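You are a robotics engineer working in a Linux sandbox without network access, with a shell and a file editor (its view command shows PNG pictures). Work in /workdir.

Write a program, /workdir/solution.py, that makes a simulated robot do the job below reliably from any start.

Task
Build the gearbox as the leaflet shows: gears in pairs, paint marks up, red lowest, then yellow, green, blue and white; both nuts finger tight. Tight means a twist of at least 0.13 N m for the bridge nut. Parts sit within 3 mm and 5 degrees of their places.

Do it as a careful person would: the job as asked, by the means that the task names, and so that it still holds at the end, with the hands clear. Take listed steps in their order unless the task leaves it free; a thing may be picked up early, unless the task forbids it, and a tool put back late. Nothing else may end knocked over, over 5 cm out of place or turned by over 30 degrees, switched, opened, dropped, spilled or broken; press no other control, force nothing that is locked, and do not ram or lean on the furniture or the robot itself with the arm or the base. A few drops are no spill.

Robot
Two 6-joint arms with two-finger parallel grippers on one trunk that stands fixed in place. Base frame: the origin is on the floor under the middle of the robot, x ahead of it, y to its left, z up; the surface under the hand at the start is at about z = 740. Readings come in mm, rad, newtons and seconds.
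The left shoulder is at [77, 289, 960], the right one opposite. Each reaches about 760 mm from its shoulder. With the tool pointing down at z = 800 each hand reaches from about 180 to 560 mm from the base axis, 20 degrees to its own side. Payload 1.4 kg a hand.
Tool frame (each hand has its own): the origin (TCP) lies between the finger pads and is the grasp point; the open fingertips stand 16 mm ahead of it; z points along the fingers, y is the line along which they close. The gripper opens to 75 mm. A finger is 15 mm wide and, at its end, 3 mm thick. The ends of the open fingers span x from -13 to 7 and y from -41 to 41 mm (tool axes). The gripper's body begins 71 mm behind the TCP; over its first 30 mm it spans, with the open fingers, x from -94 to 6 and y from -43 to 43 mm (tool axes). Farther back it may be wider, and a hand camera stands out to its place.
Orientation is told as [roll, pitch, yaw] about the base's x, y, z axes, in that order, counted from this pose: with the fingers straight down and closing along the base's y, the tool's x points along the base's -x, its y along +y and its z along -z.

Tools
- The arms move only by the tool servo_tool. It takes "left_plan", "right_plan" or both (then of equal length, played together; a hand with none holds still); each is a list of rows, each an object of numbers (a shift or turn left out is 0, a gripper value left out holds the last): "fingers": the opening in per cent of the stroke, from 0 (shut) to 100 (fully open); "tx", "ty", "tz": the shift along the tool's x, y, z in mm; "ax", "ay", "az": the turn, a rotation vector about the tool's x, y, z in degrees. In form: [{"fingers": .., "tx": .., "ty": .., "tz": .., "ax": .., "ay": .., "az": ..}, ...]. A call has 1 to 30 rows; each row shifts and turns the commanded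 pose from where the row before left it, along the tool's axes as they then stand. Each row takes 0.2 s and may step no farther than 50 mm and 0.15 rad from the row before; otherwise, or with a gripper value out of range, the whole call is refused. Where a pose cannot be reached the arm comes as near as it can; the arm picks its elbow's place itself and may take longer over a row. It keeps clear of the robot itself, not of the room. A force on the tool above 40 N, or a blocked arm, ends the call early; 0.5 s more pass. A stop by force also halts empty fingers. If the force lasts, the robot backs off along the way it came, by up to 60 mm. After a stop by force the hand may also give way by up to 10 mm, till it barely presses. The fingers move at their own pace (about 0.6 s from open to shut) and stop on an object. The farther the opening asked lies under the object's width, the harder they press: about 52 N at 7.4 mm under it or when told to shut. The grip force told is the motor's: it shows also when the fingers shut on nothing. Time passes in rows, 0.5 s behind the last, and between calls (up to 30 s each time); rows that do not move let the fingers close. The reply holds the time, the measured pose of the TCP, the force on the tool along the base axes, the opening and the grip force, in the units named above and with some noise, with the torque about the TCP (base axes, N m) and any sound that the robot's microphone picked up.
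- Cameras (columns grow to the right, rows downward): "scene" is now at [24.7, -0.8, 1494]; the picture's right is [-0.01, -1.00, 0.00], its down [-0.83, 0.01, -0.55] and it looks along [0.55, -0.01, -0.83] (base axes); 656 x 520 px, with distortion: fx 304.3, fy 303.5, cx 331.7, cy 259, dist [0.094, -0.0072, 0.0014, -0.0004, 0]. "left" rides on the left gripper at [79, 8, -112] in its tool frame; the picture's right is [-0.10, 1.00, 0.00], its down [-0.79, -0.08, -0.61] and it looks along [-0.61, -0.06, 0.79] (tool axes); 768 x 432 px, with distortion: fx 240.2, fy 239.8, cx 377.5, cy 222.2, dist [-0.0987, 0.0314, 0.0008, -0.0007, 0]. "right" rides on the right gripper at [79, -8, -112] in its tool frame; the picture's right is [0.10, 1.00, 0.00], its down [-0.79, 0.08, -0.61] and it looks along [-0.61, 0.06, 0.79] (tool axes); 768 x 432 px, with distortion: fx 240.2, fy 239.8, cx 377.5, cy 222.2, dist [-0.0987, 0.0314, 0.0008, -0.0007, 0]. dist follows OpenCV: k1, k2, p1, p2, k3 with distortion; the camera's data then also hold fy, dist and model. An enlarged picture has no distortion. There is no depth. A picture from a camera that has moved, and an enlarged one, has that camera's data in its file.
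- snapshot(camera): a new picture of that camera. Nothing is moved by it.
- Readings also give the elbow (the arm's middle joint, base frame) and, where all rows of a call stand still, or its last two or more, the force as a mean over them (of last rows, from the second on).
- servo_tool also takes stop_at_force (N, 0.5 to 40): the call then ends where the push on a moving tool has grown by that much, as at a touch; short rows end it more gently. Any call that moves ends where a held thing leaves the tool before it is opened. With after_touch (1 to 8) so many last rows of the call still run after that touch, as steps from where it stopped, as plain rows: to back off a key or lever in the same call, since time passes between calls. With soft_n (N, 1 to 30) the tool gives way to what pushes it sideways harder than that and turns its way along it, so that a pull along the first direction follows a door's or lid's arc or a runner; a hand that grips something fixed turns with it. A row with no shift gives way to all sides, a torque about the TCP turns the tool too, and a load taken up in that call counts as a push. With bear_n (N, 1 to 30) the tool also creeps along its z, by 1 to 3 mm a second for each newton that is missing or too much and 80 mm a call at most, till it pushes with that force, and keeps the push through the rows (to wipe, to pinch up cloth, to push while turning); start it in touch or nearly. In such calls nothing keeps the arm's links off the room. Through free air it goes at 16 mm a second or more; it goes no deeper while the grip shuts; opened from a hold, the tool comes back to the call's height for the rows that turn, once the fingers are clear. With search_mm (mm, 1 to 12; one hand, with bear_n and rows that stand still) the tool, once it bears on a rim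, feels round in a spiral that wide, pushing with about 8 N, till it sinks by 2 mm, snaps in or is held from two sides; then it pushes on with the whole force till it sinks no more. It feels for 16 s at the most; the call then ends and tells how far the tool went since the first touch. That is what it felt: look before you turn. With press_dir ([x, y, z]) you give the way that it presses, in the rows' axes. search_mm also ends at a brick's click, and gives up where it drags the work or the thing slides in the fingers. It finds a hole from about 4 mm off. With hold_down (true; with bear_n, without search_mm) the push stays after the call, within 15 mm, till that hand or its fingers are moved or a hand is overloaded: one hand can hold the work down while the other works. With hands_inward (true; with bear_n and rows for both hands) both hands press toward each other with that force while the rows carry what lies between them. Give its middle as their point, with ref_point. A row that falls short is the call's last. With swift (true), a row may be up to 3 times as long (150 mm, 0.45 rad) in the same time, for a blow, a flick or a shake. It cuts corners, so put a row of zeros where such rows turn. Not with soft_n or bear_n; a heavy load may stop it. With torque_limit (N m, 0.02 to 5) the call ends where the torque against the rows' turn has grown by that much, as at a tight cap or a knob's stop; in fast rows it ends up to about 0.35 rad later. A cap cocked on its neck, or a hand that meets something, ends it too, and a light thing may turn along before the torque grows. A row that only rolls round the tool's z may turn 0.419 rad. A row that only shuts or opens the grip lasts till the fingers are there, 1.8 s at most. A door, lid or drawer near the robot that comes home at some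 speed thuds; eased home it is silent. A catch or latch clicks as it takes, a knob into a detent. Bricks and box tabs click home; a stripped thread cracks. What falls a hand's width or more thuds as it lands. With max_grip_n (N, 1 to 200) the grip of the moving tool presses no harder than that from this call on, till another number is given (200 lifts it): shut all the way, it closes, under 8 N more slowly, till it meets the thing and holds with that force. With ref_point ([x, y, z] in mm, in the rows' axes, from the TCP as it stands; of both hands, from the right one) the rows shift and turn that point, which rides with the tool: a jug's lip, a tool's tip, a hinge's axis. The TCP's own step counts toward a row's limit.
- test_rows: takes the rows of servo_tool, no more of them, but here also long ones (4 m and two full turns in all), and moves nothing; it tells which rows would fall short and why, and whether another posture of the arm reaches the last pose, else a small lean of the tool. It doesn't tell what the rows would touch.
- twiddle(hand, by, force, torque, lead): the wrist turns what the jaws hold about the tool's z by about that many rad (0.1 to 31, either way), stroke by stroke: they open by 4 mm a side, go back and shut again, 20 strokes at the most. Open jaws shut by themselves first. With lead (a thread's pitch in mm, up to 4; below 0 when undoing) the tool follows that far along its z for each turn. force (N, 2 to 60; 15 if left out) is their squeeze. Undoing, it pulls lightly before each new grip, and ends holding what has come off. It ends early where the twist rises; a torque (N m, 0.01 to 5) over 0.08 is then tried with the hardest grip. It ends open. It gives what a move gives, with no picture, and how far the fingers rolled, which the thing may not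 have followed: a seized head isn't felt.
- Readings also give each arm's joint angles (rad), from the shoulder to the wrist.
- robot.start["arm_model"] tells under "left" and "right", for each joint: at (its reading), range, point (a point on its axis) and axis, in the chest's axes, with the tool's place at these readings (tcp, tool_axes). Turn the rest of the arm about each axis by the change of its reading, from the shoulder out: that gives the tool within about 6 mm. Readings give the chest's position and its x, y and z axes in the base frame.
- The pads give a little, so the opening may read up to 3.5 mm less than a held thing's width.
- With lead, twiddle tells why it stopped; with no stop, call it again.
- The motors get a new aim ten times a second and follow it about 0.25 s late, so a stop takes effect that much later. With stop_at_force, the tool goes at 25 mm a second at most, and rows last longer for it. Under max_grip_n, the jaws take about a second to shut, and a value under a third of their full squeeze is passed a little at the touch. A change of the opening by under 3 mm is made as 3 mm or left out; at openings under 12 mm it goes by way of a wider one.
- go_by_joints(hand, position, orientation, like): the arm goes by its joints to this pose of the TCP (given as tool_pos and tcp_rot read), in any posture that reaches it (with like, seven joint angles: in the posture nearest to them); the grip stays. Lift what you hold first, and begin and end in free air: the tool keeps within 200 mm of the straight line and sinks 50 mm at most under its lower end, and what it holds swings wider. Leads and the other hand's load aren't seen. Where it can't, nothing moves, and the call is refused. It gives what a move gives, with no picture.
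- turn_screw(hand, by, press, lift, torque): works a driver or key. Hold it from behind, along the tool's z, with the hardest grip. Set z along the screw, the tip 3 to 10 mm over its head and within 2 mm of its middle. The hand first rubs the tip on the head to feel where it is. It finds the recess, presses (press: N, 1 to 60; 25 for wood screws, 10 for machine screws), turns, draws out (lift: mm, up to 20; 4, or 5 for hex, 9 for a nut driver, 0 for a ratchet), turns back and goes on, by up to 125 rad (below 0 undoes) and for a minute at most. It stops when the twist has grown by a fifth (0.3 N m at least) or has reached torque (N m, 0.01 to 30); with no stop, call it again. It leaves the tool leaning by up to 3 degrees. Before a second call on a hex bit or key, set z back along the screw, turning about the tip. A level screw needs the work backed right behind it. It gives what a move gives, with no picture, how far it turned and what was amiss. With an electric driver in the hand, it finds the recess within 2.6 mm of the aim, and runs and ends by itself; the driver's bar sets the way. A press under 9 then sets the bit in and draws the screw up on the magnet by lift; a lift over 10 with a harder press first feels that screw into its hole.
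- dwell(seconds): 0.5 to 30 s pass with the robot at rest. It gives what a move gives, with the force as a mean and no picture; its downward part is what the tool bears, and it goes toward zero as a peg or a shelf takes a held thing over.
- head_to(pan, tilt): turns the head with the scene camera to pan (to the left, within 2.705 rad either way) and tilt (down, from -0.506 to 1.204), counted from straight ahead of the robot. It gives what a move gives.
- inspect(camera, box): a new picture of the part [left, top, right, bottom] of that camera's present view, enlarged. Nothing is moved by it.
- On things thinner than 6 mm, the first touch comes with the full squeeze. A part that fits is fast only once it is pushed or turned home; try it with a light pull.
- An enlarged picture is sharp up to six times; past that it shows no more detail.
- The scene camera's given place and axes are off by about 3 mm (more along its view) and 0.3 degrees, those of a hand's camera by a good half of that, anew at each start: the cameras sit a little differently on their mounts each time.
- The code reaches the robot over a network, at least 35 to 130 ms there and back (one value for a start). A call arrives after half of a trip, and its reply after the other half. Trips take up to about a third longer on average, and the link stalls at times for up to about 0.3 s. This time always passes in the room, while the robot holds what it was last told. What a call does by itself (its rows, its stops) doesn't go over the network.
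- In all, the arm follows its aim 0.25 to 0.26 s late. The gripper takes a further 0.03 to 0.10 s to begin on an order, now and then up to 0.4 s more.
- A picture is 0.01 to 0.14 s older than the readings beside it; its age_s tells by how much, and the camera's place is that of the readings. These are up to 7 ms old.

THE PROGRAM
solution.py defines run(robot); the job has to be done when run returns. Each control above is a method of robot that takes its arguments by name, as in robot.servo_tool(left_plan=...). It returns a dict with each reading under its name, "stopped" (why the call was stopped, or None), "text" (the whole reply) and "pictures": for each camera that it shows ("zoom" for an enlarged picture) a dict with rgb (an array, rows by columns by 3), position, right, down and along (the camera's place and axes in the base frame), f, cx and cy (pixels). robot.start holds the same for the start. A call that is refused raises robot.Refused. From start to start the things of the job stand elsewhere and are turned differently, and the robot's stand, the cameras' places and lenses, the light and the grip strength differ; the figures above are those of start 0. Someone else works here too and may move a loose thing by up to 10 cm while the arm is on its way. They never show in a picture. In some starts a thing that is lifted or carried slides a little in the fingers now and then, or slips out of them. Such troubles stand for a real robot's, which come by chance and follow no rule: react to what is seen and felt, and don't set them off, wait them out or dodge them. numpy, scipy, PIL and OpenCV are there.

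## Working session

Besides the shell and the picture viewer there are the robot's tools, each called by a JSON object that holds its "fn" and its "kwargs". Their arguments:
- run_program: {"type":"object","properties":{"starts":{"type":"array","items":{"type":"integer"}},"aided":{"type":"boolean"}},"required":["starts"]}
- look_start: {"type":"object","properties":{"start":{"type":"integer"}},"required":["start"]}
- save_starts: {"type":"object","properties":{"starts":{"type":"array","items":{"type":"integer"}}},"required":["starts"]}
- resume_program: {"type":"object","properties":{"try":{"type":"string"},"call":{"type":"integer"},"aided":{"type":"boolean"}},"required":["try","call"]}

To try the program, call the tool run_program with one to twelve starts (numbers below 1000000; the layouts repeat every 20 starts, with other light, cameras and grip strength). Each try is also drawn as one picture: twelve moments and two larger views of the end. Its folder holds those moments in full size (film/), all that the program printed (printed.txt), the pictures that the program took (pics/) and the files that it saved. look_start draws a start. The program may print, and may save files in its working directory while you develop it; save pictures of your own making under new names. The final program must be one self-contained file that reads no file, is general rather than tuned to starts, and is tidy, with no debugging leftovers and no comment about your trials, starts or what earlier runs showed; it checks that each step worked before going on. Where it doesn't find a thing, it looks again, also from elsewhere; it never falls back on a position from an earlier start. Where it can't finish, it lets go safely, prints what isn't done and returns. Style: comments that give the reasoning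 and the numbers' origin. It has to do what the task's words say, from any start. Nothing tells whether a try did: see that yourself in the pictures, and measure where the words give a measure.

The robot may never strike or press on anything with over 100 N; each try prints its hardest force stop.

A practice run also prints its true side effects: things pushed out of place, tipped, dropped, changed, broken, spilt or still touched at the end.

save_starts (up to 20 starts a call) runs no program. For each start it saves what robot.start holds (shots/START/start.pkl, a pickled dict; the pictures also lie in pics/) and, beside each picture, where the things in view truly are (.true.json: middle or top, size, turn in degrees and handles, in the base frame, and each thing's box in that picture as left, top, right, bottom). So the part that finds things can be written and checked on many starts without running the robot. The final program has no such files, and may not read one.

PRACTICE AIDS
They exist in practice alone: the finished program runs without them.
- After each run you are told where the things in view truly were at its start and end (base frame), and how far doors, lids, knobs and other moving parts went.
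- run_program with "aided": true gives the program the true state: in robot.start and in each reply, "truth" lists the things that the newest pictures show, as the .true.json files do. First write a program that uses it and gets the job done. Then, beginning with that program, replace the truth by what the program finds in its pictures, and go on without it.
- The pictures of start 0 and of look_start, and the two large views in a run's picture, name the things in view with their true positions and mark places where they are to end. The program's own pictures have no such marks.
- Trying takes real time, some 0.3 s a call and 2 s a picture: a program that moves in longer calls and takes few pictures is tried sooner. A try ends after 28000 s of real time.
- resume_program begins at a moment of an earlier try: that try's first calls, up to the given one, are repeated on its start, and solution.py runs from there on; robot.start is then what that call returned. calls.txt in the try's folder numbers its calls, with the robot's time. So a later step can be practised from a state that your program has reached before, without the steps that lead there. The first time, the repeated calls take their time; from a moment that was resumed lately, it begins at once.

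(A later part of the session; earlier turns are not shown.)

```bash
cd /workdir; cat src/75_nuts.py src/90_job.py e34.py dev.py
```

```text
# ------------------------------------------------------------------------------------------------
# The nuts.  At the studs' height the wrist cannot point straight down, which twiddle would need, so
# the leaning hand swings round the stud, a third of a turn at a time.
# ------------------------------------------------------------------------------------------------
SWING = 2 * np.pi / 3 + 0.1      # with a little to spare, so that each stroke finds a pair of flats
NUT_TRAVEL = 9.0                 # from where the threads meet to the bridge
# Stops on torque count what lies beyond the joints' friction.  0.13 N m is asked; the jaws would be
# wedged open by the nut's corners at about 0.6.
TOUCH_TORQUE, TIGHT_TORQUE = 0.15, 0.35


def plan_strokes(bench, nut):
    """An arm, the least lean at which it can swing round a stud, and the yaw where a swing begins."""
    others, yaws = bench.cylinders(nut), np.arange(-2.2, 2.21, 0.1)
    span = int(np.ceil(SWING / 0.1)) + 3
    for lean, arm in product(LEANS, bench.arms):
        free = [clearance(arm, column(grip_pose(nut, tool_axes(yaw, lean), nut.onto.pose.p), (25, -3)),
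                          nut.width + 10, others) > 2 for yaw in yaws]
        middles = yaws[np.convolve(free, np.ones(span), "same") == span]
        if len(middles):
            note('plan', arm.name, lean, np.degrees(middles[[0, -1]]))  # DEV
            return arm, lean, np.median(middles) + SWING / 2
    raise Trouble("no hand can swing round the stud")


def pass_over(bench, nut, taker, lean):
    """Stands a nut on a spot where the taker reaches it, near the middle, so that the other hand does too."""
    others = bench.cylinders(nut)
    for point in sorted(free_spots(bench, nut), key=lambda point: abs(point[1])):
        if approach(taker, nut, lean, others, point)[0] > 6:
            arm, R = fetch(bench, nut, point, (HOVER, 0), lift=25)
            stand_up(bench, arm, point, R)
            return bench.park(arm)
    raise Trouble(f"there is no spot to pass the {nut.name} over")


def start_nut(bench, nut):
    """Puts a nut on the tip of its stud, which goes 6 mm into it before the threads meet."""
    stud, (arm, lean, yaw) = nut.onto, plan_strokes(bench, nut)
    if not nut.stands() or approach(arm, nut, lean, bench.cylinders(nut))[0] < 0:
        pass_over(bench, nut, arm, lean)
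    room, R_pick = approach(arm, nut, lean, bench.cylinders(nut))
    if room < 0:
        raise Trouble(f"the {arm.name} hand has no room to take the {nut.name}")
    pick(bench, arm, nut, upright_grip(nut, R_pick), lift=25)
    R = tool_axes(yaw - 0.1, lean)
    for nudge in nudges(R) / 2:
        bench.travel(arm, *vantage(bench, arm, stud.pose.p + 25 * UP, R, halo(stud.pose.p, 8)))
        top = sight_fixed(arm, stud, STUD_TIP).p
        check_hold(arm)
        arm.go(*arm.held.tool_for(top + 25 * UP, R), step=15, learn=0.6)
        line_up(arm, top + nudge + NUT_HEIGHT * UP, R, 9, 3)
        if lower(arm, top + nudge + 4 * UP, R, 2) > 4.5:
            feel(arm, 2)
        check_hold(arm)
        pose = arm.held.pose.moved(arm.p, arm.R)
        note('nut on', pose.p - top, np.degrees(turn_of(pose.R)))  # DEV
        if pose.p[2] < top[2] + NUT_HEIGHT - 4 and pose.axis[2] > np.cos(0.1):
            break
        arm.go(*arm.held.tool_for(top + 25 * UP, R), step=5)
    else:
        raise Trouble(f"the {nut.name} does not go onto its stud")
    release(arm, 20)
    return arm


def stroke(arm, nut, lean, last, torque, pace):
    """Turns the gripped nut clockwise to this yaw of the hand, at `pace` rad a row, bearing down a
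    little.  Returns how far the hand got, and whether the torque stopped it."""
    first = yaw_of(arm.goal[1])
    count = min(int((first - last) / pace) + 1, 24)          # one call: each has its own zero torque
    turns = min(first - last, count * pace) * np.arange(1, count + 1) / count
    stopped = False
    try:
        arm.follow([grip_pose(nut, tool_axes(first - angle, lean), nut.pose.p - (1 + PITCH * angle / (2 * np.pi)) * UP)
                    for angle in turns], torque_limit=torque)
    except Trouble as trouble:
        stopped = "torque" in str(trouble)
    angle = first - yaw_of(arm.R)
    nut.pose = Pose(nut.pose.p - PITCH * angle / (2 * np.pi) * UP, turn(-angle * UP) @ nut.pose.R)
    note('stroke %.0f' % np.degrees(angle), arm.torque, arm.gap, arm.reply['stopped'])  # DEV
    return angle, stopped


def regrip(arm, nut, lean, yaw):
    """Swings the open hand back round a nut on its stud to this yaw, and takes it by the next flats."""
    def swing_back():
        first, last = yaw_of(arm.goal[1]), yaw - (yaw - yaw_of(nut.pose.R)) % nut.shape.period
        arm.follow([grip_pose(nut, tool_axes(first + t * (last - first), lean), nut.pose.p)
                    for t in eased(int(abs(last - first) / 0.12) + 1)], learn=0.5)

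    swing_back()
    p, _ = grip_pose(nut, arm.goal[1], sight(arm, nut, Pose(nut.pose.p, nut.pose.R, 1.5, 0.03, 0.1)).p)
    if abs(wrap(yaw_of(nut.pose.R) - yaw_of(arm.R), nut.shape.period)) > 0.12:
        swing_back()
    else:
        arm.goal = p, arm.goal[1]
    arm.settle(2)
    close_on(arm, nut, nut.width + 0.7)      # the pads may meet the flats a little askew


def tighten(bench, nut):
    """Screws a nut down its stud, and tightens it."""
    arm, lean, yaw = plan_strokes(bench, nut)
    R = tool_axes(yaw - 0.5, lean)
    bench.travel(arm, *grip_pose(nut, R, nut.pose.p + 20 * UP), opening=nut.width + 10)
    arm.go(*grip_pose(nut, R, sight(arm, nut, Pose(nut.pose.p, nut.pose.R, 2.5, 0.02, 0.1)).p), step=5, learn=0.6)
    # The way down takes 18 strokes.  Once the nut has touched, slow strokes tighten it, till one is
    # stopped by the torque after hardly more than the pads' and the wrist's give.
    seat, touched = bench.seat(nut).p[2], False
    for _ in range(36):
        regrip(arm, nut, lean, yaw)
        note('nut', nut.pose.p - nut.onto.pose.p, np.degrees(turn_of(nut.pose.R)))  # DEV
        slow = touched and nut.pose.p[2] < seat + 3
        angle, stopped = stroke(arm, nut, lean, yaw - SWING, *((TIGHT_TORQUE, 0.03) if slow else (TOUCH_TORQUE, 0.1)))
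        arm.set_fingers(nut.width + 10)
        if slow and stopped and angle < 0.6:
            break
        touched = slow or stopped
    else:
        raise Trouble(f"the {nut.name} does not get tight")
    arm.go(arm.goal[0] + HOVER * UP, step=10)
    bench.park(arm)


# ------------------------------------------------------------------------------------------------
# The job, with its checks, and what is done when a step goes wrong.
# ------------------------------------------------------------------------------------------------
STEPS = {"shaft": set_shaft, "ring": thread_ring, "gear": thread_ring, "bridge": set_bridge, "nut": start_nut}
ATTEMPTS = 6


def check_place(bench, arm, part):
    """Makes sure by sight that a part sits in its place; a nut may be anywhere on the thread."""
    part.forget()
    seat, is_nut = bench.seat(part), part.kind == "nut"
    play, spins = (NUT_TRAVEL / 2, np.arange(-2, 4) * np.pi / 18) if is_nut else (0.0, [0.0])
    prior = Pose(seat.p + play * UP, seat.R, (2, 2, 1.5 + play / 2), 0.015, 0.5 if is_nut else 0.02)
    pose = sight(arm, part, prior, part.seated, np.outer(spins, UP))
    note('seated', pose.p - seat.p, np.degrees(turn_of(pose.R)))  # DEV
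    if abs(pose.p[2] - prior.p[2]) > 3 + play:
        raise Trouble(f"the {part.name} does not sit down in its place")
    part.placed = True


def build(bench, part):
    if not part.placed:
        bench.survey()
        if not part.pose:
            raise Trouble(f"the {part.name} is not to be found")
        arm = STEPS[part.kind](bench, part)
        check_place(bench, arm, part)
        bench.park(arm)
    if part.kind == "nut":
        tighten(bench, part)


def withdraw(bench, arm):
    """Gets a hand out of the work, and what it still holds back to where it was taken."""
    arm.rest()
    arm.goal = arm.p, arm.R
    if arm.held and arm.gap < arm.held.gap - 4:
        arm.held, arm.posture.load = None, 0.0
    if not arm.held:
        if norm(arm.p - arm.parking[0]) < 40:
            return arm.anchor()
        arm.set_fingers(arm.gap + 10)
    # Straight up till all is clear; toward the shoulder as well where the arm is too short for that.
    ways = (arm.p + up * UP - back * heading(arm.bearing_of(arm.p)) for back in (0, 25) for up in range(25, 151, 25))
    arm.go(next((p for p in ways if clearance(arm, [(p, arm.R)], arm.gap, *bench.around(arm), bend=0.4) > 8),
                arm.p + 25 * UP), step=8)
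    if arm.held:
        put_back(bench, arm)
    bench.park(arm)


def recover(bench, part):
    """Clears the hands away after a trouble.  A part that was lost near its place may have got there;
    else it has to be found anew."""
    place = bench.seat(part).point(part.middle) if bench.calibrated else None
    look = bench.calibrated and (not part.pose or any(norm((arm.p - place)[:2]) < 80 for arm in bench.arms))
    for arm in bench.arms:
        withdraw(bench, arm)
    if look or not part.placed:
        part.forget()
    if look:
        arm = bench.overlook(place)
        with suppress(Trouble):
            check_place(bench, arm, part)
        bench.park(arm)


def let_go(bench, arm):
    """Leaves the work for good.  What cannot be put back is lowered till it rests on something."""
    with suppress(Trouble):
        withdraw(bench, arm)
    if arm.held:
        with suppress(Trouble):
            while arm.p[2] < arm.goal[0][2] + 6 and arm.goal[0][2] > MAT:
                arm.go(arm.goal[0] - 8 * UP, step=4)
        with suppress(Trouble):
            release(arm, HOVER)


def run(robot):
    work(Bench(robot))


def work(bench, first=0):
    for index, part in enumerate(bench.kit.order):
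        if index < first: continue  # DEV
        for attempt in range(ATTEMPTS):
            note('==', index, part.name, '%.0f' % time.process_time())  # DEV
            checkpoint(bench, 'cp')  # DEV
            try:
                if attempt:
                    recover(bench, part)
                if not bench.calibrated:
                    bench.prepare()
                build(bench, part)
                break
            except Trouble as trouble:
                note('TROUBLE', trouble, [(arm.p, arm.gap) for arm in bench.arms], part.pose and part.pose.p)  # DEV
                print(f"{part.name}: {trouble}"[:110])
        else:
            for arm in bench.arms:
                let_go(bench, arm)
            print("Not done:", ", ".join(part.name for part in bench.kit.order[index:]))
            return
    print("The gearbox is built, and both nuts are tight.")
def run(robot):
    b=resume(robot,CPFILE);bench=b;bridge=b.kit.bridge;b.survey()
    seat, rise = bench.seat(bridge), STUD_TOP - SHOULDER
    arm, way, lean, skew = plan_bridge(bench, seat)
    pick(bench, arm, bridge, lambda pose: bar_grip(pose, way, lean, skew), 35, opening=skew_opening(skew))
    axes = lambda: seat.R @ arm.held.pose.R.T
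    tips = np.vstack([halo(stud.pose.p, 10) for stud in bench.kit.studs])
    bench.travel(arm, *vantage(bench, arm, seat.p + (rise + 18) * UP, axes(), tips))
    for stud in bench.kit.studs: sight_fixed(arm, stud)
    seat = bench.seat(bridge);check_hold(arm)
    def ends(): return (arm.held.pose.moved(arm.p, arm.R).point(bridge.leads)-seat.point(bridge.leads))
    arm.go(*arm.held.tool_for(seat.p + (rise + 16) * UP, axes()), step=15, learn=0.6)
    checkpoint(b,'ready')
    rng=np.random.default_rng(0)
    for k in range(24):
        off=vec(*rng.uniform(-1.6,1.6,2),0)*(k>3)
        line_up(arm, seat.p+off, axes(), rise + 11, rise + 4);e0=ends()
        arm.go(*arm.held.tool_for(seat.p+off+(rise+1.5)*UP, axes()),step=3);e1=ends()
        arm.go(*arm.held.tool_for(seat.p+off+(rise-4)*UP, axes()),step=2);e2=ends()
        arm.go(*arm.held.tool_for(seat.p+off+(rise-9)*UP, axes()),step=2);e3=ends()
        note('TRY',off[:2],'|',*(np.round(e.ravel(),1) for e in (e0,e1,e2,e3)),'IN' if e3[:,2].max()<rise-4 else '--')
        arm.go(*arm.held.tool_for(seat.p + (rise + 16) * UP, axes()), step=5)
        if k%4==3: check_hold(arm)
import pickle, time, os
def save(name,obj): pickle.dump(obj,open(name+'.pkl','wb'))
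np.set_printoptions(precision=2,suppress=True,linewidth=170)
def dump_arms(arms):
    return {a.name:{k:v for k,v in a.__dict__.items() if k not in('robot',)} for a in arms}
def load_arms(robot,d):
    out=[]
    for h in ('left','right'):
        a=Arm.__new__(Arm);a.__dict__.update(d[h]);a.robot=robot;a.read(robot.start) if h+'_tool_pos' in robot.start else None;out.append(a)
    return out
import io
class _P(pickle.Pickler):
    def persistent_id(s,o):
        if type(o).__name__=='Robot' or type(o).__name__=='Spy': return 'robot'
    def reducer_override(s,o):
        if isinstance(o,type) or not (type(o).__name__ in globals() and globals()[type(o).__name__] is type(o)) or type(o).__module__.split('.')[0] in('numpy','scipy'): return NotImplemented
        d=dict(o.__dict__)
        if type(o).__name__=='View': d.pop('image')
        return (dict,(),None,None,iter([('__cls__',type(o).__name__),('d',d)]))
def save(name,obj):
    with open(name+'.pkl','wb') as f: _P(f).dump(obj)
def restore(path,robot=None):
    u=pickle.Unpickler(open(path,'rb'));u.persistent_load=lambda i:robot;memo={}
    def conv(o):
        if id(o) in memo: return memo[id(o)]
        if isinstance(o,dict) and '__cls__' in o:
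            c=globals()[o['__cls__']];n=c.__new__(c);memo[id(o)]=n
            n.__dict__.update({k:conv(v) for k,v in o['d'].items()})
            if o['__cls__']=='View': n.image=n.rgb.astype(np.float32)
            return n
        if isinstance(o,dict): return {k:conv(v) for k,v in o.items()}
        if isinstance(o,(list,tuple)): return type(o)(conv(v) for v in o)
        return o
    o=u.load();return conv(o)
def cube(c,r): return np.array(c)+r*np.array([[i,j,k] for i in(-1,1) for j in(-1,1) for k in(-1,1)])
def overlay(v,items,s=1.0,text=''):
    im=v.rgb[...,::-1].copy()
    for shape,pose in items:
        for u in visible_edges(shape,v,pose.p,pose.R)[1]: cv2.circle(im,tuple(np.int32(np.round(u*16))),16,(255,0,255),-1,cv2.LINE_AA,4)
    if s!=1: im=cv2.resize(im,None,fx=s,fy=s,interpolation=cv2.INTER_AREA)
    cv2.putText(im,text,(3,14),0,0.5,(0,255,0));return im
def rim_misses(shape,v,pose):
    out=[]
    for rim in shape.rims:
        one=Shape([rim],shape.tubes,silhouettes=False);P,u,n,f=visible_edges(one,v,pose.p,pose.R)
        if len(P)<8: out.append(np.nan);continue
        m,c=nearest_edges(v,u,n,f,max(.4*v.scale(pose.p),1.3))
        ctr=pose.point([0,sum(rim[3:]),rim[1]]);k=np.sum((v.project(P+0.01*unit(P-ctr))-u)*n,1)/0.01
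        w=c*k*k;out.append(np.sum(c*k*m)/w.sum())
    return np.array(out)

_N=[0]
def note(*a):
    with open('log.txt','a') as f: print(*a,file=f)
_observe=observe
def observe(arm,shape,prior,turns=((0,0,0),)):
    pose,view=_observe(arm,shape,prior,turns);_N[0]+=1
    os.makedirs('obs',exist_ok=True)
    cv2.imwrite('obs/%03d.jpg'%_N[0],overlay(view,[(shape,pose)],0.5,'%d %.2f'%(_N[0],pose.support)))
    if os.path.exists('/workdir/KEEP'): save('obs/%03d'%_N[0],(shape,prior,turns,view,pose))
    note('  obs',_N[0],'%.2f'%pose.support,pose.p,'d',pose.p-prior.p,np.degrees(turn_of(pose.R)),'t %.0f'%arm.reply['clock'])
    return pose,view
def st(a,t=''): note('  ',t,'err',a.p-a.goal[0],'rot',np.degrees(turn_of(a.R@a.goal[1].T)),'F',a.force,'gap',a.gap)
def checkpoint(bench,name):
    t=bench.robot.dwell(seconds=0.5)['clock']
    if name=='cp': name='cp%d'%t
    save(name,bench);note('checkpoint',name)
def trace():
    old=Arm.play
    def play(a,rows,**o):
        try: old(a,rows,**o)
        finally:
            extra=[l for l in a.reply['text'].split('\n') if not l.startswith(('right_','left_','chest','head','clock'))]
            note('     play',len(rows),'q',np.round(a.posture.q,2),'bias',np.round(1e3*a.bias),'err',a.p-a.goal[0],'F',a.force,a.gap,extra)
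    Arm.play=play

def carry_on(robot,path,first,trouble=False):
    b=refresh(restore(path,robot))
    for a in b.arms: a.read(robot.start)
    if b.reference is None and not trouble: b.reference=scene_tiles(robot,1,2)
    if trouble: recover(b,b.kit.order[first])
    work(b,first)

def resume(robot,path):
    b=refresh(restore(path,robot))
    for a in b.arms: a.read(robot.start)
    return b
def drop(b,part,where,yaw,lean,roll=0.0):
    """dev: takes a part and lets it fall with the hand turned so"""
    if part is b.kit.bridge:
        arm,way,l,skew=plan_bridge(b,b.seat(part));pick(b,arm,part,lambda pose:bar_grip(pose,way,l,skew),35,opening=skew_opening(skew));R=turn(yaw*UP)@arm.goal[1]@turn(vec(roll,lean,0))
    else:
        arm,Rp,R=plan(b,part,part.pose.p,(HOVER,0))
        if roll: Rp=max((approach(arm,part,l,b.cylinders(part)) for l in (0.7,0.6)),key=lambda a:a[0]>1)[1]
        pick(b,arm,part,upright_grip(part,Rp),lift=45)
        R=tool_axes(arm.bearing_of(where)+yaw,lean)@turn(vec(0,0,roll))
    b.travel(arm,where+60*UP,R@turn(vec(0,0,-roll)));arm.go(where+60*UP,R);arm.go(where,R)
    arm.held=None;arm.posture.load=0.0;part.forget()
    arm.set_fingers(75);arm.go(arm.p+60*UP);arm.go(arm.goal[0],R@turn(vec(0,0,-roll)))
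    b.park(arm)

_L=[0];_T=[None]
def located(part,view,area,viewpoint,value):
    _L[0]+=1;os.makedirs('loc',exist_ok=True)
    pose=part.pose
    note('locate',_L[0],part.name,np.round(area),viewpoint,'%.2f'%value,pose and pose.point(part.centre),pose and 'tilt %.0f'%np.degrees(np.arccos(pose.axis[2])))
    save('loc/%03d'%_L[0],(part.name,view,area,_T[0]))
    cv2.imwrite('loc/%03d.jpg'%_L[0],overlay(view,[(part.whole,pose)] if pose else [],1,'%d %s %.2f'%(_L[0],part.name,value)))
def refresh(b):
    """dev: an old checkpoint's state in the present classes"""
    K=Kit()
    for new,old in zip(K.parts,b.kit.parts): new.pose,new.placed,new.last_seen=old.pose,old.placed,getattr(old,'last_seen',None)
    for new,old in zip(K.parts,b.kit.parts): new.first_seen=getattr(old,'first_seen',None)
    if hasattr(b,'cups'):
        for p,c in zip(K.shafts,b.cups): p.first_seen=vec(*c[:2],MAT+SHAFT_LENGTH)
        for p,c in zip(K.rings,b.spots): p.first_seen=c+p.height*UP
        del b.cups
    b.kit=K;b.reference=getattr(b,'reference',None);b.dev=[]
    return b

def practise(b,first,last,drops):
    """dev: the job from first to last, letting these parts fall once: index -> (where, yaw, lean, roll)"""
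    global build
    real=build
    def build(bench,part):
        k=bench.kit.order.index(part)
        if k>last: raise SystemExit
        if k in drops:
            bench.survey();where,*rest=drops.pop(k);drop(bench,part,vec(*where),*rest)
            t=bench.robot.snapshot(camera='scene').get('truth') or []
            t=t['things'] if isinstance(t,dict) else t
            note('DROPPED',[(x['name'],x['centre'],x['tilt']) for x in t if x.get('tilt',0)>2 and x['centre'][2]<830])
            raise Trouble('dropped')
        real(bench,part)
    try: work(b,first)
    except SystemExit: pass

def truth_of(robot):
    t=robot.snapshot(camera='scene').get('truth') or []
    _T[0]=t['things'] if isinstance(t,dict) else t;return _T[0]
def juggle(b,part,count,seed,zs=(940,1000),leans=(1.4,1.7)):
    """dev: lets a part fall again and again, and takes it up each time"""
    rng=np.random.default_rng(seed)
    for k in range(count+1):
        note('== juggle',part.name,k,'%.0f'%time.process_time());checkpoint(b,'cp')
        try:
            b.survey()
            if not part.pose: note('LOST');b.kit.order.remove(part);return
            if k==count: return
            target=vec(400,0,940)
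            arm,R=fetch(b,part,target,(35,0),45)
            b.travel(arm,*arm.held.tool_for(vec(430,arm.side*230,1000),R))
            for _ in range(200):
                where=vec(rng.uniform(430,500),arm.side*rng.uniform(200,270),rng.uniform(*zs));R=tool_axes(arm.bearing_of(where)+rng.uniform(-.3,.3),rng.uniform(*leans))
                if clearance(arm,[(where,R)],75,*b.around(arm))>10: break
            b.travel(arm,where,R);arm.held=None;arm.posture.load=0.0;part.forget()
            arm.set_fingers(75);arm.go(arm.p+30*UP);b.park(arm)
            note('DROPPED',[(x['name'],x['centre'],x['tilt']) for x in truth_of(b.robot) if x.get('tilt',0)>2 and x['centre'][2]<830])
        except Trouble as t:
            note('TROUBLE',t)
            for a in b.arms: withdraw(b,a)
            part.forget()
def lay(b,part,xy,tilt,az):
    """dev: lays a standing part down so, by a handover in reverse"""
    R=turn(az*UP)@turn(vec(0,tilt,0));z=MAT-((points_of(part.blocks)[:,:3]-part.centre)@R[2]).min()
    target=Pose(vec(*xy,z)-R@part.centre,R);others=b.cylinders(part)
    B,A=b.arms if xy[1]>0 else b.arms[::-1]
    lean=0.55;width,grips=waist_grips(part)
    for merit,grip in sorted(ranked(B,target,grips,width,others),key=lambda o:-o[0]-6*o[1][1][2,2])[:12]:
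        if found:=meetings(b,B,A,part,grip,width,lean): break
    pose,top=found[0]
    pick(b,A,part,upright_grip(part,approach(A,part,lean,others)[1]),45)
    b.travel(A,*fixed(top)(pose));A.settle(1)
    p,R=fixed(grip)(pose);d=A.p+A.R@A.held.pose.p-pose.p;p=p+d
    b.travel(B,p-60*R[:,2],R,opening=min(width+16,75));B.go(p-20*R[:,2],learn=.6,step=8);B.go(p,step=4,learn=.6);B.settle(1)
    B.set_fingers(0);note('reverse',B.gap,width)
    B.held,A.held=Held(part,Pose(pose.p+d,pose.R).seen_from(p,R),B.gap),None
    for arm,load in ((B,part.mass),(A,0.)): arm.posture.load=load;arm.go(*arm.goal)
    A.set_fingers(part.width+14);A.go(*column(A.goal,[70],pose.axis)[0],step=8);b.park(A)
    set_down(b,B,target);b.park(B);part.forget()
    note('LAID',[(x['name'],x['centre'],x['tilt']) for x in truth_of(b.robot) if x.get('tilt',0)>2 and x['centre'][2]<830])
def tip(b,part,xy,first,last,z,yaw=0.0):
    """dev: takes a standing part, tips it over by the wrist and lets it fall from low down"""
    arm=b.arms[int(xy[1]<0)];room,Rp=approach(arm,part,first,b.cylinders(part))
    pick(b,arm,part,upright_grip(part,Rp),lift=45)
    where=vec(*xy,z);R=tool_axes(arm.bearing_of(where)+yaw,last);note('tip',room,clearance(arm,[(where,R)],40,b.cylinders(part)))
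    b.travel(arm,where+30*UP,R);arm.go(where,R,step=5)
    arm.held=None;arm.posture.load=0.0;part.forget()
    arm.set_fingers(arm.gap+16);arm.go(arm.p+60*UP);b.park(arm)
    note('DROPPED',[(x['name'],x['centre'],x['tilt']) for x in truth_of(b.robot) if x.get('tilt',0)>2 and x['centre'][2]<830])
```

```bash
cd /workdir; cat src/10_geometry.py src/20_kinematics.py src/25_arm.py src/27_motion.py
```

```text
from contextlib import suppress
from copy import copy
from functools import lru_cache
from itertools import combinations_with_replacement, product

import cv2
import numpy as np
import scipy.sparse as sparse
from scipy.sparse.csgraph import connected_components
from scipy.spatial.distance import cdist
from scipy.spatial.transform import Rotation

# ------------------------------------------------------------------------------------------------
# Geometry.  Lengths are in mm, angles in rad, everything in the base frame unless said otherwise.
# ------------------------------------------------------------------------------------------------
UP = np.array([0.0, 0.0, 1.0])
TOOL_DOWN = np.diag([-1.0, 1.0, -1.0])      # the pose from which roll, pitch and yaw are counted


class Trouble(Exception):
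    """A step did not work; the text says what is amiss."""


def vec(*values):
    return np.array(values, float)


def norm(v):
    return float(np.linalg.norm(v))


def unit(v):
    return v / np.maximum(np.linalg.norm(v, axis=-1, keepdims=True), 1e-12)


def wrap(angle, period=2 * np.pi):
    return (angle + period / 2) % period - period / 2


def turn(rotvec):
    return cv2.Rodrigues(np.asarray(rotvec, float))[0]


def turn_of(matrix):
    return Rotation.from_matrix(matrix).as_rotvec()


def squared_up(matrix):
    """The rotation nearest to a matrix whose entries were rounded."""
    u, _, vt = np.linalg.svd(matrix)
    return u @ vt


def cross_matrix(v):
    return np.cross(np.eye(3), v[..., None, :])


def tool_axes(yaw, lean):
    """Tool axes with a level closing line, the fingers leaning forward from straight down."""
    return turn(yaw * UP) @ turn(vec(0, -lean, 0)) @ TOOL_DOWN


def swing(a, b):
    """The shortest rotation that takes the unit vector a to b."""
    axis = np.cross(a, b)
    return turn(unit(axis) * np.arctan2(norm(axis), a @ b))


def yaw_of(R):
    """How far axes with a level y are turned about the upright."""
    return np.arctan2(-R[0, 1], R[1, 1])


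def heading(angle):
    """Level unit vectors at these angles from the base's x."""
    angle = np.asarray(angle, float)
    return np.stack([np.cos(angle), np.sin(angle), np.zeros_like(angle)], -1)


def rigid_fit(a, b):
    """The shift and turn that bring the points a nearest to the points b."""
    a, b = np.array(a), np.array(b)
    R = Rotation.align_vectors(b - b.mean(0), a - a.mean(0))[0].as_matrix()
    return b.mean(0) - R @ a.mean(0), R


def at_height(point, z):
    return vec(point[0], point[1], z)


def sample(image, pixels):
    """An image's channels at these pixels, interpolated."""
    flat = np.asarray(pixels, np.float32).reshape(-1, 2)
    grid = np.resize(flat, (len(flat) // 1024 + 1, 1024, 2))     # remap wants short rows
    values = cv2.remap(image, grid, None, cv2.INTER_LINEAR, borderMode=cv2.BORDER_REPLICATE)
    return values.reshape(-1, image.shape[2])[:len(flat)].reshape(*np.shape(pixels)[:-1], image.shape[2])


class View:
    """A picture with its camera: R's columns are the picture's right, down and along."""

    def __init__(self, picture):
        self.rgb = picture["rgb"]
        self.image = self.rgb.astype(np.float32)
        self.size = vec(self.rgb.shape[1], self.rgb.shape[0])
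        self.pos = np.array(picture["position"], float)
        self.R = squared_up(np.array([picture["right"], picture["down"], picture["along"]]).T)
        self.f = vec(picture["f"], picture.get("fy", picture["f"]))
        self.centre = vec(picture["cx"], picture["cy"]) - 0.5     # told from the pixel's corner
        self.dist = picture.get("dist")
        self.hand = None     # for a hand's camera: the tool's place and axes, its gap, what it holds

    def distort(self, xy):
        if self.dist is None:
            return xy
        k1, k2, p1, p2, k3 = self.dist
        x, y = xy[..., 0], xy[..., 1]
        r2 = x * x + y * y
        gain = 1 + r2 * (k1 + r2 * (k2 + r2 * k3))
        return np.stack([x * gain + 2 * p1 * x * y + p2 * (r2 + 2 * x * x),
                         y * gain + p1 * (r2 + 2 * y * y) + 2 * p2 * x * y], -1)

    def project(self, points):
        local = (np.asarray(points, float) - self.pos) @ self.R
        # The clip keeps points beside or behind the camera out of the picture.
        xy = np.clip(local[..., :2] / np.maximum(local[..., 2:], 1e-3), -2.5, 2.5)
        return self.distort(xy) * self.f + self.centre

    def bearings(self, pixels):
        """Unit rays through these pixels of an enlarged picture, in the camera's axes."""
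        xy = (np.asarray(pixels, float) - self.centre) / self.f
        return unit(np.concatenate([xy, np.ones_like(xy[..., :1])], -1))

    def on_plane(self, pixels, z):
        rays = self.bearings(pixels) @ self.R.T
        return self.pos + rays * ((z - self.pos[2]) / rays[..., 2:])

    def inside(self, pixels, margin=1.0):
        return np.all((pixels >= margin) & (pixels <= self.size - 1 - margin), -1)

    def scale(self, point):
        """Pixels per mm at a point."""
        return self.f[0] / max((point - self.pos) @ self.R[:, 2], 1.0)

    def sample(self, pixels):
        return sample(self.image, pixels)

    def colours(self, points):
        return self.sample(self.project(points))


# ------------------------------------------------------------------------------------------------
# The arm's kinematics, and how its true pose differs from what the motors tell.
# ------------------------------------------------------------------------------------------------
class Chain:
    """The six moving joints of one arm, from robot.start["arm_model"]."""

    def __init__(self, model, chest):
        self.moving = [i for i, (low, high) in enumerate(model["range"]) if high > low]
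        self.q0 = np.array(model["at"])[self.moving]
        self.limits = np.array(model["range"])[self.moving]
        self.points = np.array(model["point"])[self.moving] + chest
        self.axes = unit(np.array(model["axis"])[self.moving])
        self.tcp = np.array(model["tcp"]) + chest
        self.R = squared_up(np.array(model["tool_axes"]).T)

    def moved(self, shift, R):
        """The same chain, turned about the origin and shifted."""
        chain = copy(self)
        chain.points, chain.axes = shift + self.points @ R.T, self.axes @ R.T
        chain.tcp, chain.R = shift + R @ self.tcp, R @ self.R
        return chain

    def frames(self, q):
        """The tool's position and axes, and a point and the axis of each joint."""
        R, t, points, axes = np.eye(3), np.zeros(3), [], []
        for point, axis, angle in zip(self.points, self.axes, q - self.q0):
            points.append(R @ point + t)
            axes.append(R @ axis)
            step = turn(axis * angle)
            t, R = t + R @ (point - step @ point), R @ step
        return R @ self.tcp + t, R @ self.R, np.array(points), np.array(axes)

    def pose(self, q):
        return self.frames(q)[:2]

    def jacobian(self, q, point=None):
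        """Shift of the TCP (or of a point that rides with it) and turn, per rad of each joint."""
        tcp, _, points, axes = self.frames(q)
        return np.vstack([np.cross(axes, (tcp if point is None else point) - points).T, axes.T])

    def solve(self, p, R, q):
        """Joint angles for a pose by damped least squares, and by how much they miss it."""
        weight = np.repeat([1.0, 200.0], 3)      # a turn counts by what it moves the wrist
        for _ in range(30):
            now, axes = self.pose(q)
            miss = weight * np.r_[p - now, turn_of(R @ axes.T)]
            if norm(miss) < 0.005:
                break
            J = weight[:, None] * self.jacobian(q)
            step = np.linalg.solve(J.T @ J + 25 * np.eye(6), J.T @ miss)
            q = np.clip(q + step * min(1, 0.3 / np.abs(step).max()), *self.limits.T)
        return q, norm(miss)

    def gravity(self, q, load=0.0):
        """The torque (N m) of the links' weight, and of a load (kg) at the TCP, on each joint."""
        tcp, _, points, axes = self.frames(q)
        # Rough masses of upper arm, forearm, the two wrist links and the gripper of a light arm.
        masses = [(1, 1.3, (points[1] + points[2]) / 2), (2, 1.0, (points[2] + points[3]) / 2),
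                  (3, 0.45, points[4]), (4, 0.4, points[5]), (5, 0.7, (points[5] + tcp) / 2),
                  (5, load, tcp)]
        torque = np.zeros(6)
        for last, mass, centre in masses:
            lever = np.cross(centre - points[:last + 1], -UP)
            torque[:last + 1] += 9.81e-3 * mass * np.sum(axes[:last + 1] * lever, 1)
        return torque

STROKE = 75.0                # the gripper's full opening
# An arm's errors, with how large each may be before any picture is taken: six joint offsets (the
# tool is told to be off by 2 to 6 degrees), the camera's shift and turn on its mount (told: 1.7 mm
# and 0.17 degrees), the give of joints 2 to 5 under their load, in rad per N m, and the play of
# joint 1, which bears no weight, so that its link trails the motor.
ERROR_SPREAD = np.r_[np.radians([3, 2, 2, 3, 3, 4]), [1.7] * 3, [0.003] * 3,
                     3e-4, 3e-4, 3e-3, 3e-3, 1.2e-3]
ERROR_GUESS = np.r_[np.zeros(12), 4e-4, 3e-4, 4e-3, 4e-3, 2.4e-3]
# What the model leaves unexplained in each joint from one posture to the next.
JOINT_SCATTER = np.radians([0.06, 0.04, 0.04, 0.05, 0.07, 0.07])


class Posture:
    """Motor angles, where link 1 lies in its play (-1 to 1), and the load (kg) in the hand."""

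    def __init__(self, q, slack=0.0, load=0.0):
        self.q, self.slack, self.load = q, slack, load


class ArmModel:
    """Turns motor angles into the true pose of the tool and of its camera, and back."""

    def __init__(self, name, start):
        self.name = name
        self.chain = Chain(start["arm_model"][name], np.round(start["chest position"]))
        self.links = self.chain      # `chain` is what the robot reckons with, `links` the true one
        self.errors = ERROR_GUESS.copy()
        self.lens = View(start["pictures"][name])
        p, R = self.chain.tcp, self.chain.R
        self.mount = R.T @ (self.lens.pos - p), R.T @ self.lens.R

    def deviation(self, posture):
        """Link angles minus motor angles."""
        give = np.r_[0, self.errors[12:16], 0] * self.chain.gravity(posture.q, posture.load)
        return self.errors[:6] + give + np.r_[posture.slack * self.errors[16], np.zeros(5)]

    def tool_pose(self, posture):
        return self.links.pose(posture.q + self.deviation(posture))

    def true_mount(self):
        return self.mount[0] + self.errors[6:9], turn(self.errors[9:12]) @ self.mount[1]

    def camera_pose(self, posture):
        (p, R), (shift, axes) = self.tool_pose(posture), self.true_mount()
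        return p + R @ shift, R @ axes

    def error_effects(self, posture):
        """How each of the errors shifts and turns the camera."""
        q = posture.q + self.deviation(posture)
        by_joint = self.links.jacobian(q, self.camera_pose(posture)[0])
        by_load = by_joint * self.chain.gravity(posture.q, posture.load)
        return np.hstack([by_joint, np.kron(np.eye(2), self.links.pose(q)[1]), by_load[:, 1:5],
                          by_joint[:, :1] * posture.slack])

# ------------------------------------------------------------------------------------------------
# Moving an arm to true poses.
# ------------------------------------------------------------------------------------------------
# How far each motor's aim must lead for the joint to slip, from hysteresis loops of small steps.
STICTION = vec(0.0035, 0.010, 0.006, 0.005, 0.004, 0.004)
SOFTNESS = 1 / vec(80, 80, 80, 9, 9, 10)     # rad that a motor yields per N m, from weighed loads
PARK = vec(270, 450, 1000)      # of the left hand: out of the scene camera's view of the mat
ELBOW_OUT = vec(0.3, 0.6, 1.2, 1.0, 1.57, 0.0)      # an ordinary working posture, to solve from


def eased(count):
    """Fractions of a way for so many rows, gentle at both ends."""
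    t = np.arange(1, count + 1) / count
    return t if count < 4 else (t + t * t * (3 - 2 * t) * 2) / 3


def paced(first, aims):
    """The aims with more put between them, so that none of the four joints that carry the hand turns
    fast, least of all near the end, where the soft arm would swing on."""
    path = np.array([first, *aims])
    steps = np.abs(np.diff(path[:, :4], axis=0)).max(1)
    counts = (steps / np.minimum(0.12, 0.04 + 0.4 * (steps.sum() - steps.cumsum()))).astype(int) + 1
    return [aim for a, b, count in zip(path, path[1:], counts) for aim in np.linspace(a, b, count + 1)[1:]]


class Arm(ArmModel):
    def __init__(self, robot, name):
        super().__init__(name, robot.start)
        self.robot = robot
        self.side = 1 if name == "left" else -1
        self.parking = PARK * [1, self.side, 1], tool_axes(0, 0.3)
        self.posture = Posture(self.chain.q0)
        self.bias = np.zeros(6)          # added to the motors' aims, against unforeseen shortfalls
        self.held, self.still = None, False
        self.read(robot.start)
        # The pose that the robot was last sent to, which it does not tell, and the true pose meant.
        self.command, self.goal = self.chain.pose(self.posture.q), (self.p, self.R)

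    # -- readings
    def read(self, reply):
        """Takes in a reply.  Its joint angles are rounded to 0.1 degree; the TCP refines them."""
        value = lambda key: np.array(reply[f"{self.name}_{key}"], float)
        q = value("joint angles")[self.chain.moving]
        p, R = self.chain.pose(q)
        told = Rotation.from_euler("xyz", value("tcp_rot")).as_matrix() @ TOOL_DOWN
        weight = np.r_[[1 / 0.05] * 3, [1 / 6e-4] * 9]
        J = np.vstack([self.chain.jacobian(q), np.eye(6)])
        miss = np.r_[value("tool_pos") - p, turn_of(told @ R.T), np.zeros(6)]
        self.moved_to(q + np.linalg.lstsq(weight[:, None] * J, weight * miss, rcond=None)[0])
        self.gap, self.force = float(value("finger_gap")), value("ft_force")
        self.torque, self.reply = value("torque"), reply

    def moved_to(self, q):
        slack = self.posture.slack - (q[0] - self.posture.q[0]) / max(self.errors[16], 1e-4)
        self.posture = Posture(q, np.clip(slack, -1, 1), self.posture.load)
        self.p, self.R = self.tool_pose(self.posture)

    def rest(self):
        """Waits till the arm has stopped swinging."""
        for _ in range(6):
            if self.still:
                break
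            before = self.p
            self.read(self.robot.dwell(seconds=0.5))
            self.still = norm(self.p - before) < 0.5
            if not self.still: note('still moving', self.p - before)  # DEV

    def look(self, points=None):
        """A picture, free of distortion, of the part of the view that holds these points (or of
        all of it), with the camera where it truly is."""
        self.rest()
        self.lens.pos, self.lens.R = self.camera_pose(self.posture)
        view = View(self.robot.inspect(camera=self.name, box=box_round(self.lens, points))["pictures"]["zoom"])
        view.pos, view.R, view.hand = self.lens.pos, self.lens.R, (self.p, self.R, self.gap, self.held)
        return view

    def sees(self, point):
        """Whether a point lies in the picture of this hand's camera, clear of its rim."""
        self.lens.pos, self.lens.R = self.camera_pose(self.posture)
        return self.lens.inside(self.lens.project(point), 15)

    # -- planning
    def links_for(self, p, R, near=None, bend=0.7):
        """Link angles for a true pose, or None where a joint comes near its limit or the elbow is
        bent less than `bend`; at 0.7 the arm has 14 mm of reach to spare."""
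        q, miss = self.links.solve(p, R, ELBOW_OUT if near is None else near)
        low, high = self.chain.limits.T + self.errors[:6]
        return q if miss < 0.2 and q[2] > bend and np.all((q > low + 0.04) & (q < high - 0.04)) else None

    def ease(self, p, R):
        """How far the joints stay from their limits in a true pose; 0 out of reach."""
        q = self.links_for(p, R)
        return 0.0 if q is None else min(np.abs(q[:, None] - self.chain.limits).min(), q[2] - 0.5)

    def poses_to(self, p, R, step, start=None):
        """Poses along a straight line from the last goal, about `step` apart."""
        p0, R0 = self.goal if start is None else start
        spin = turn_of(R @ R0.T)
        count = max(1, int(np.ceil(max(norm(p - p0) / step, norm(spin) / 0.08))))
        return [(p0 + t * (p - p0), turn(t * spin) @ R0) for t in eased(count)]

    def aims_for(self, poses):
        """Motor aims that bring the tool through these true poses, with friction, play and load
        allowed for.  A joint that need not move is aimed where it is, so that friction holds it."""
        aims, way, slack, motors = [], np.zeros(6), self.posture.slack, self.posture.q
        links = passed = motors + self.deviation(self.posture)
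        for p, R in poses:
            links = self.links.solve(p, R, links)[0]
            moves = np.abs(links - passed) > 6e-4
            way, passed = np.where(moves, np.sign(links - passed), way), np.where(moves, links, passed)
            slack = -way[0] if way[0] else slack
            motors = links - self.deviation(Posture(motors, slack, self.posture.load))
            burden = self.chain.gravity(motors, self.posture.load) - self.chain.gravity(motors)
            aims.append(motors + way * STICTION - burden * SOFTNESS + self.bias)
        self.goal, self.expected = poses[-1], motors
        return paced(self.posture.q, aims)

    def rows_for(self, aims, opening=None):
        """servo_tool rows that take the command through these motor aims.  The robot rounds a row to
        0.1 mm and 0.01 degrees, so each row makes up for the rounding of the one before."""
        rows, (p, R) = [], self.command
        for to, axes in map(self.chain.pose, aims):
            for left in range(int(max(norm(to - p) / 48, norm(turn_of(R.T @ axes)) / 0.145)) + 1, 0, -1):
                shift = np.round(R.T @ (to - p) / left, 1)
                spin = np.round(np.degrees(turn_of(R.T @ axes)) / left, 2)
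                rows.append(dict(zip(("tx", "ty", "tz", "ax", "ay", "az"), map(float, (*shift, *spin)))))
                p, R = p + R @ shift, R @ turn(np.radians(spin))
        self.command = p, R
        if opening is not None:
            rows[0]["fingers"] = float(np.clip(100 * opening / STROKE, 0, 100))
        return rows

    # -- moving
    def call(self, tool, **arguments):
        """Runs one of the robot's moves.  One that is cut short leaves the command where the arm is."""
        self.still = False
        try:
            self.read(tool(**arguments))
            why = self.reply["stopped"]
        except self.robot.Refused as refusal:
            why = str(refusal)
        if why:
            self.command, self.goal = self.chain.pose(self.posture.q), (self.p, self.R)
            raise Trouble(f"the {self.name} arm was stopped: {why}")

    def play(self, rows, **options):
        for first in range(0, len(rows), 30):
            self.call(self.robot.servo_tool, **{self.name + "_plan": rows[first:first + 30]}, **options)

    def follow(self, poses, opening=None, learn=0.0, **options):
        """Goes through the poses, and stands for two rows, so that the reading is of an arm at rest.
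        In free air, `learn` feeds what it fell short into the bias."""
        self.play(self.rows_for(self.aims_for(poses), opening) + [{"tz": 0.0}] * 2, **options)
        self.bias = np.clip(self.bias + learn * (self.expected - self.posture.q), -0.04, 0.04)

    def go(self, p, R=None, step=25.0, opening=None, learn=0.0):
        self.follow(self.poses_to(p, self.goal[1] if R is None else R, step), opening, learn)

    def settle(self, tolerance):
        """Goes at the last goal again, a few times at most, till the TCP is that near to it."""
        for _ in range(4):
            if norm(self.p - self.goal[0]) < tolerance:
                break
            note('settle', self.p - self.goal[0])  # DEV
            self.go(*self.goal, learn=0.6)

    def set_fingers(self, opening):
        self.play([{"fingers": 100 * min(opening / STROKE, 1.0)}])

    def bearing_of(self, point):
        """The yaw at which the tool faces away from the shoulder at this point."""
        x, y, _ = point - self.links.points[0]
        return np.arctan2(y, x)

    def anchor(self):
        """Goes to the parking pose by the joints, which puts the motors' command at a known place."""
        (p, R), angles = self.parking, self.reply[f"{self.name}_joint angles"]
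        orientation = Rotation.from_matrix(R @ TOOL_DOWN).as_euler("xyz")
        self.call(self.robot.go_by_joints, hand=self.name, position=p.tolist(), orientation=orientation.tolist(),
                  like=list(angles))
        self.command, self.goal, self.bias = (p, R), (self.p, self.R), np.zeros(6)


def box_round(view, points):
    """The box for an enlarged picture that holds these points: sharp up to six times."""
    if points is None:
        return [0, 0, *map(int, view.size)]
    pixels = np.clip(view.project(points).reshape(-1, 2), 0, view.size)
    low, high = pixels.min(0), pixels.max(0)
    half = np.minimum(np.maximum((high - low) / 2, view.size / 12), view.size / 2)
    middle = np.clip((low + high) / 2, half, view.size - half)
    return [int(x) for x in np.r_[middle - half, middle + half]]
```

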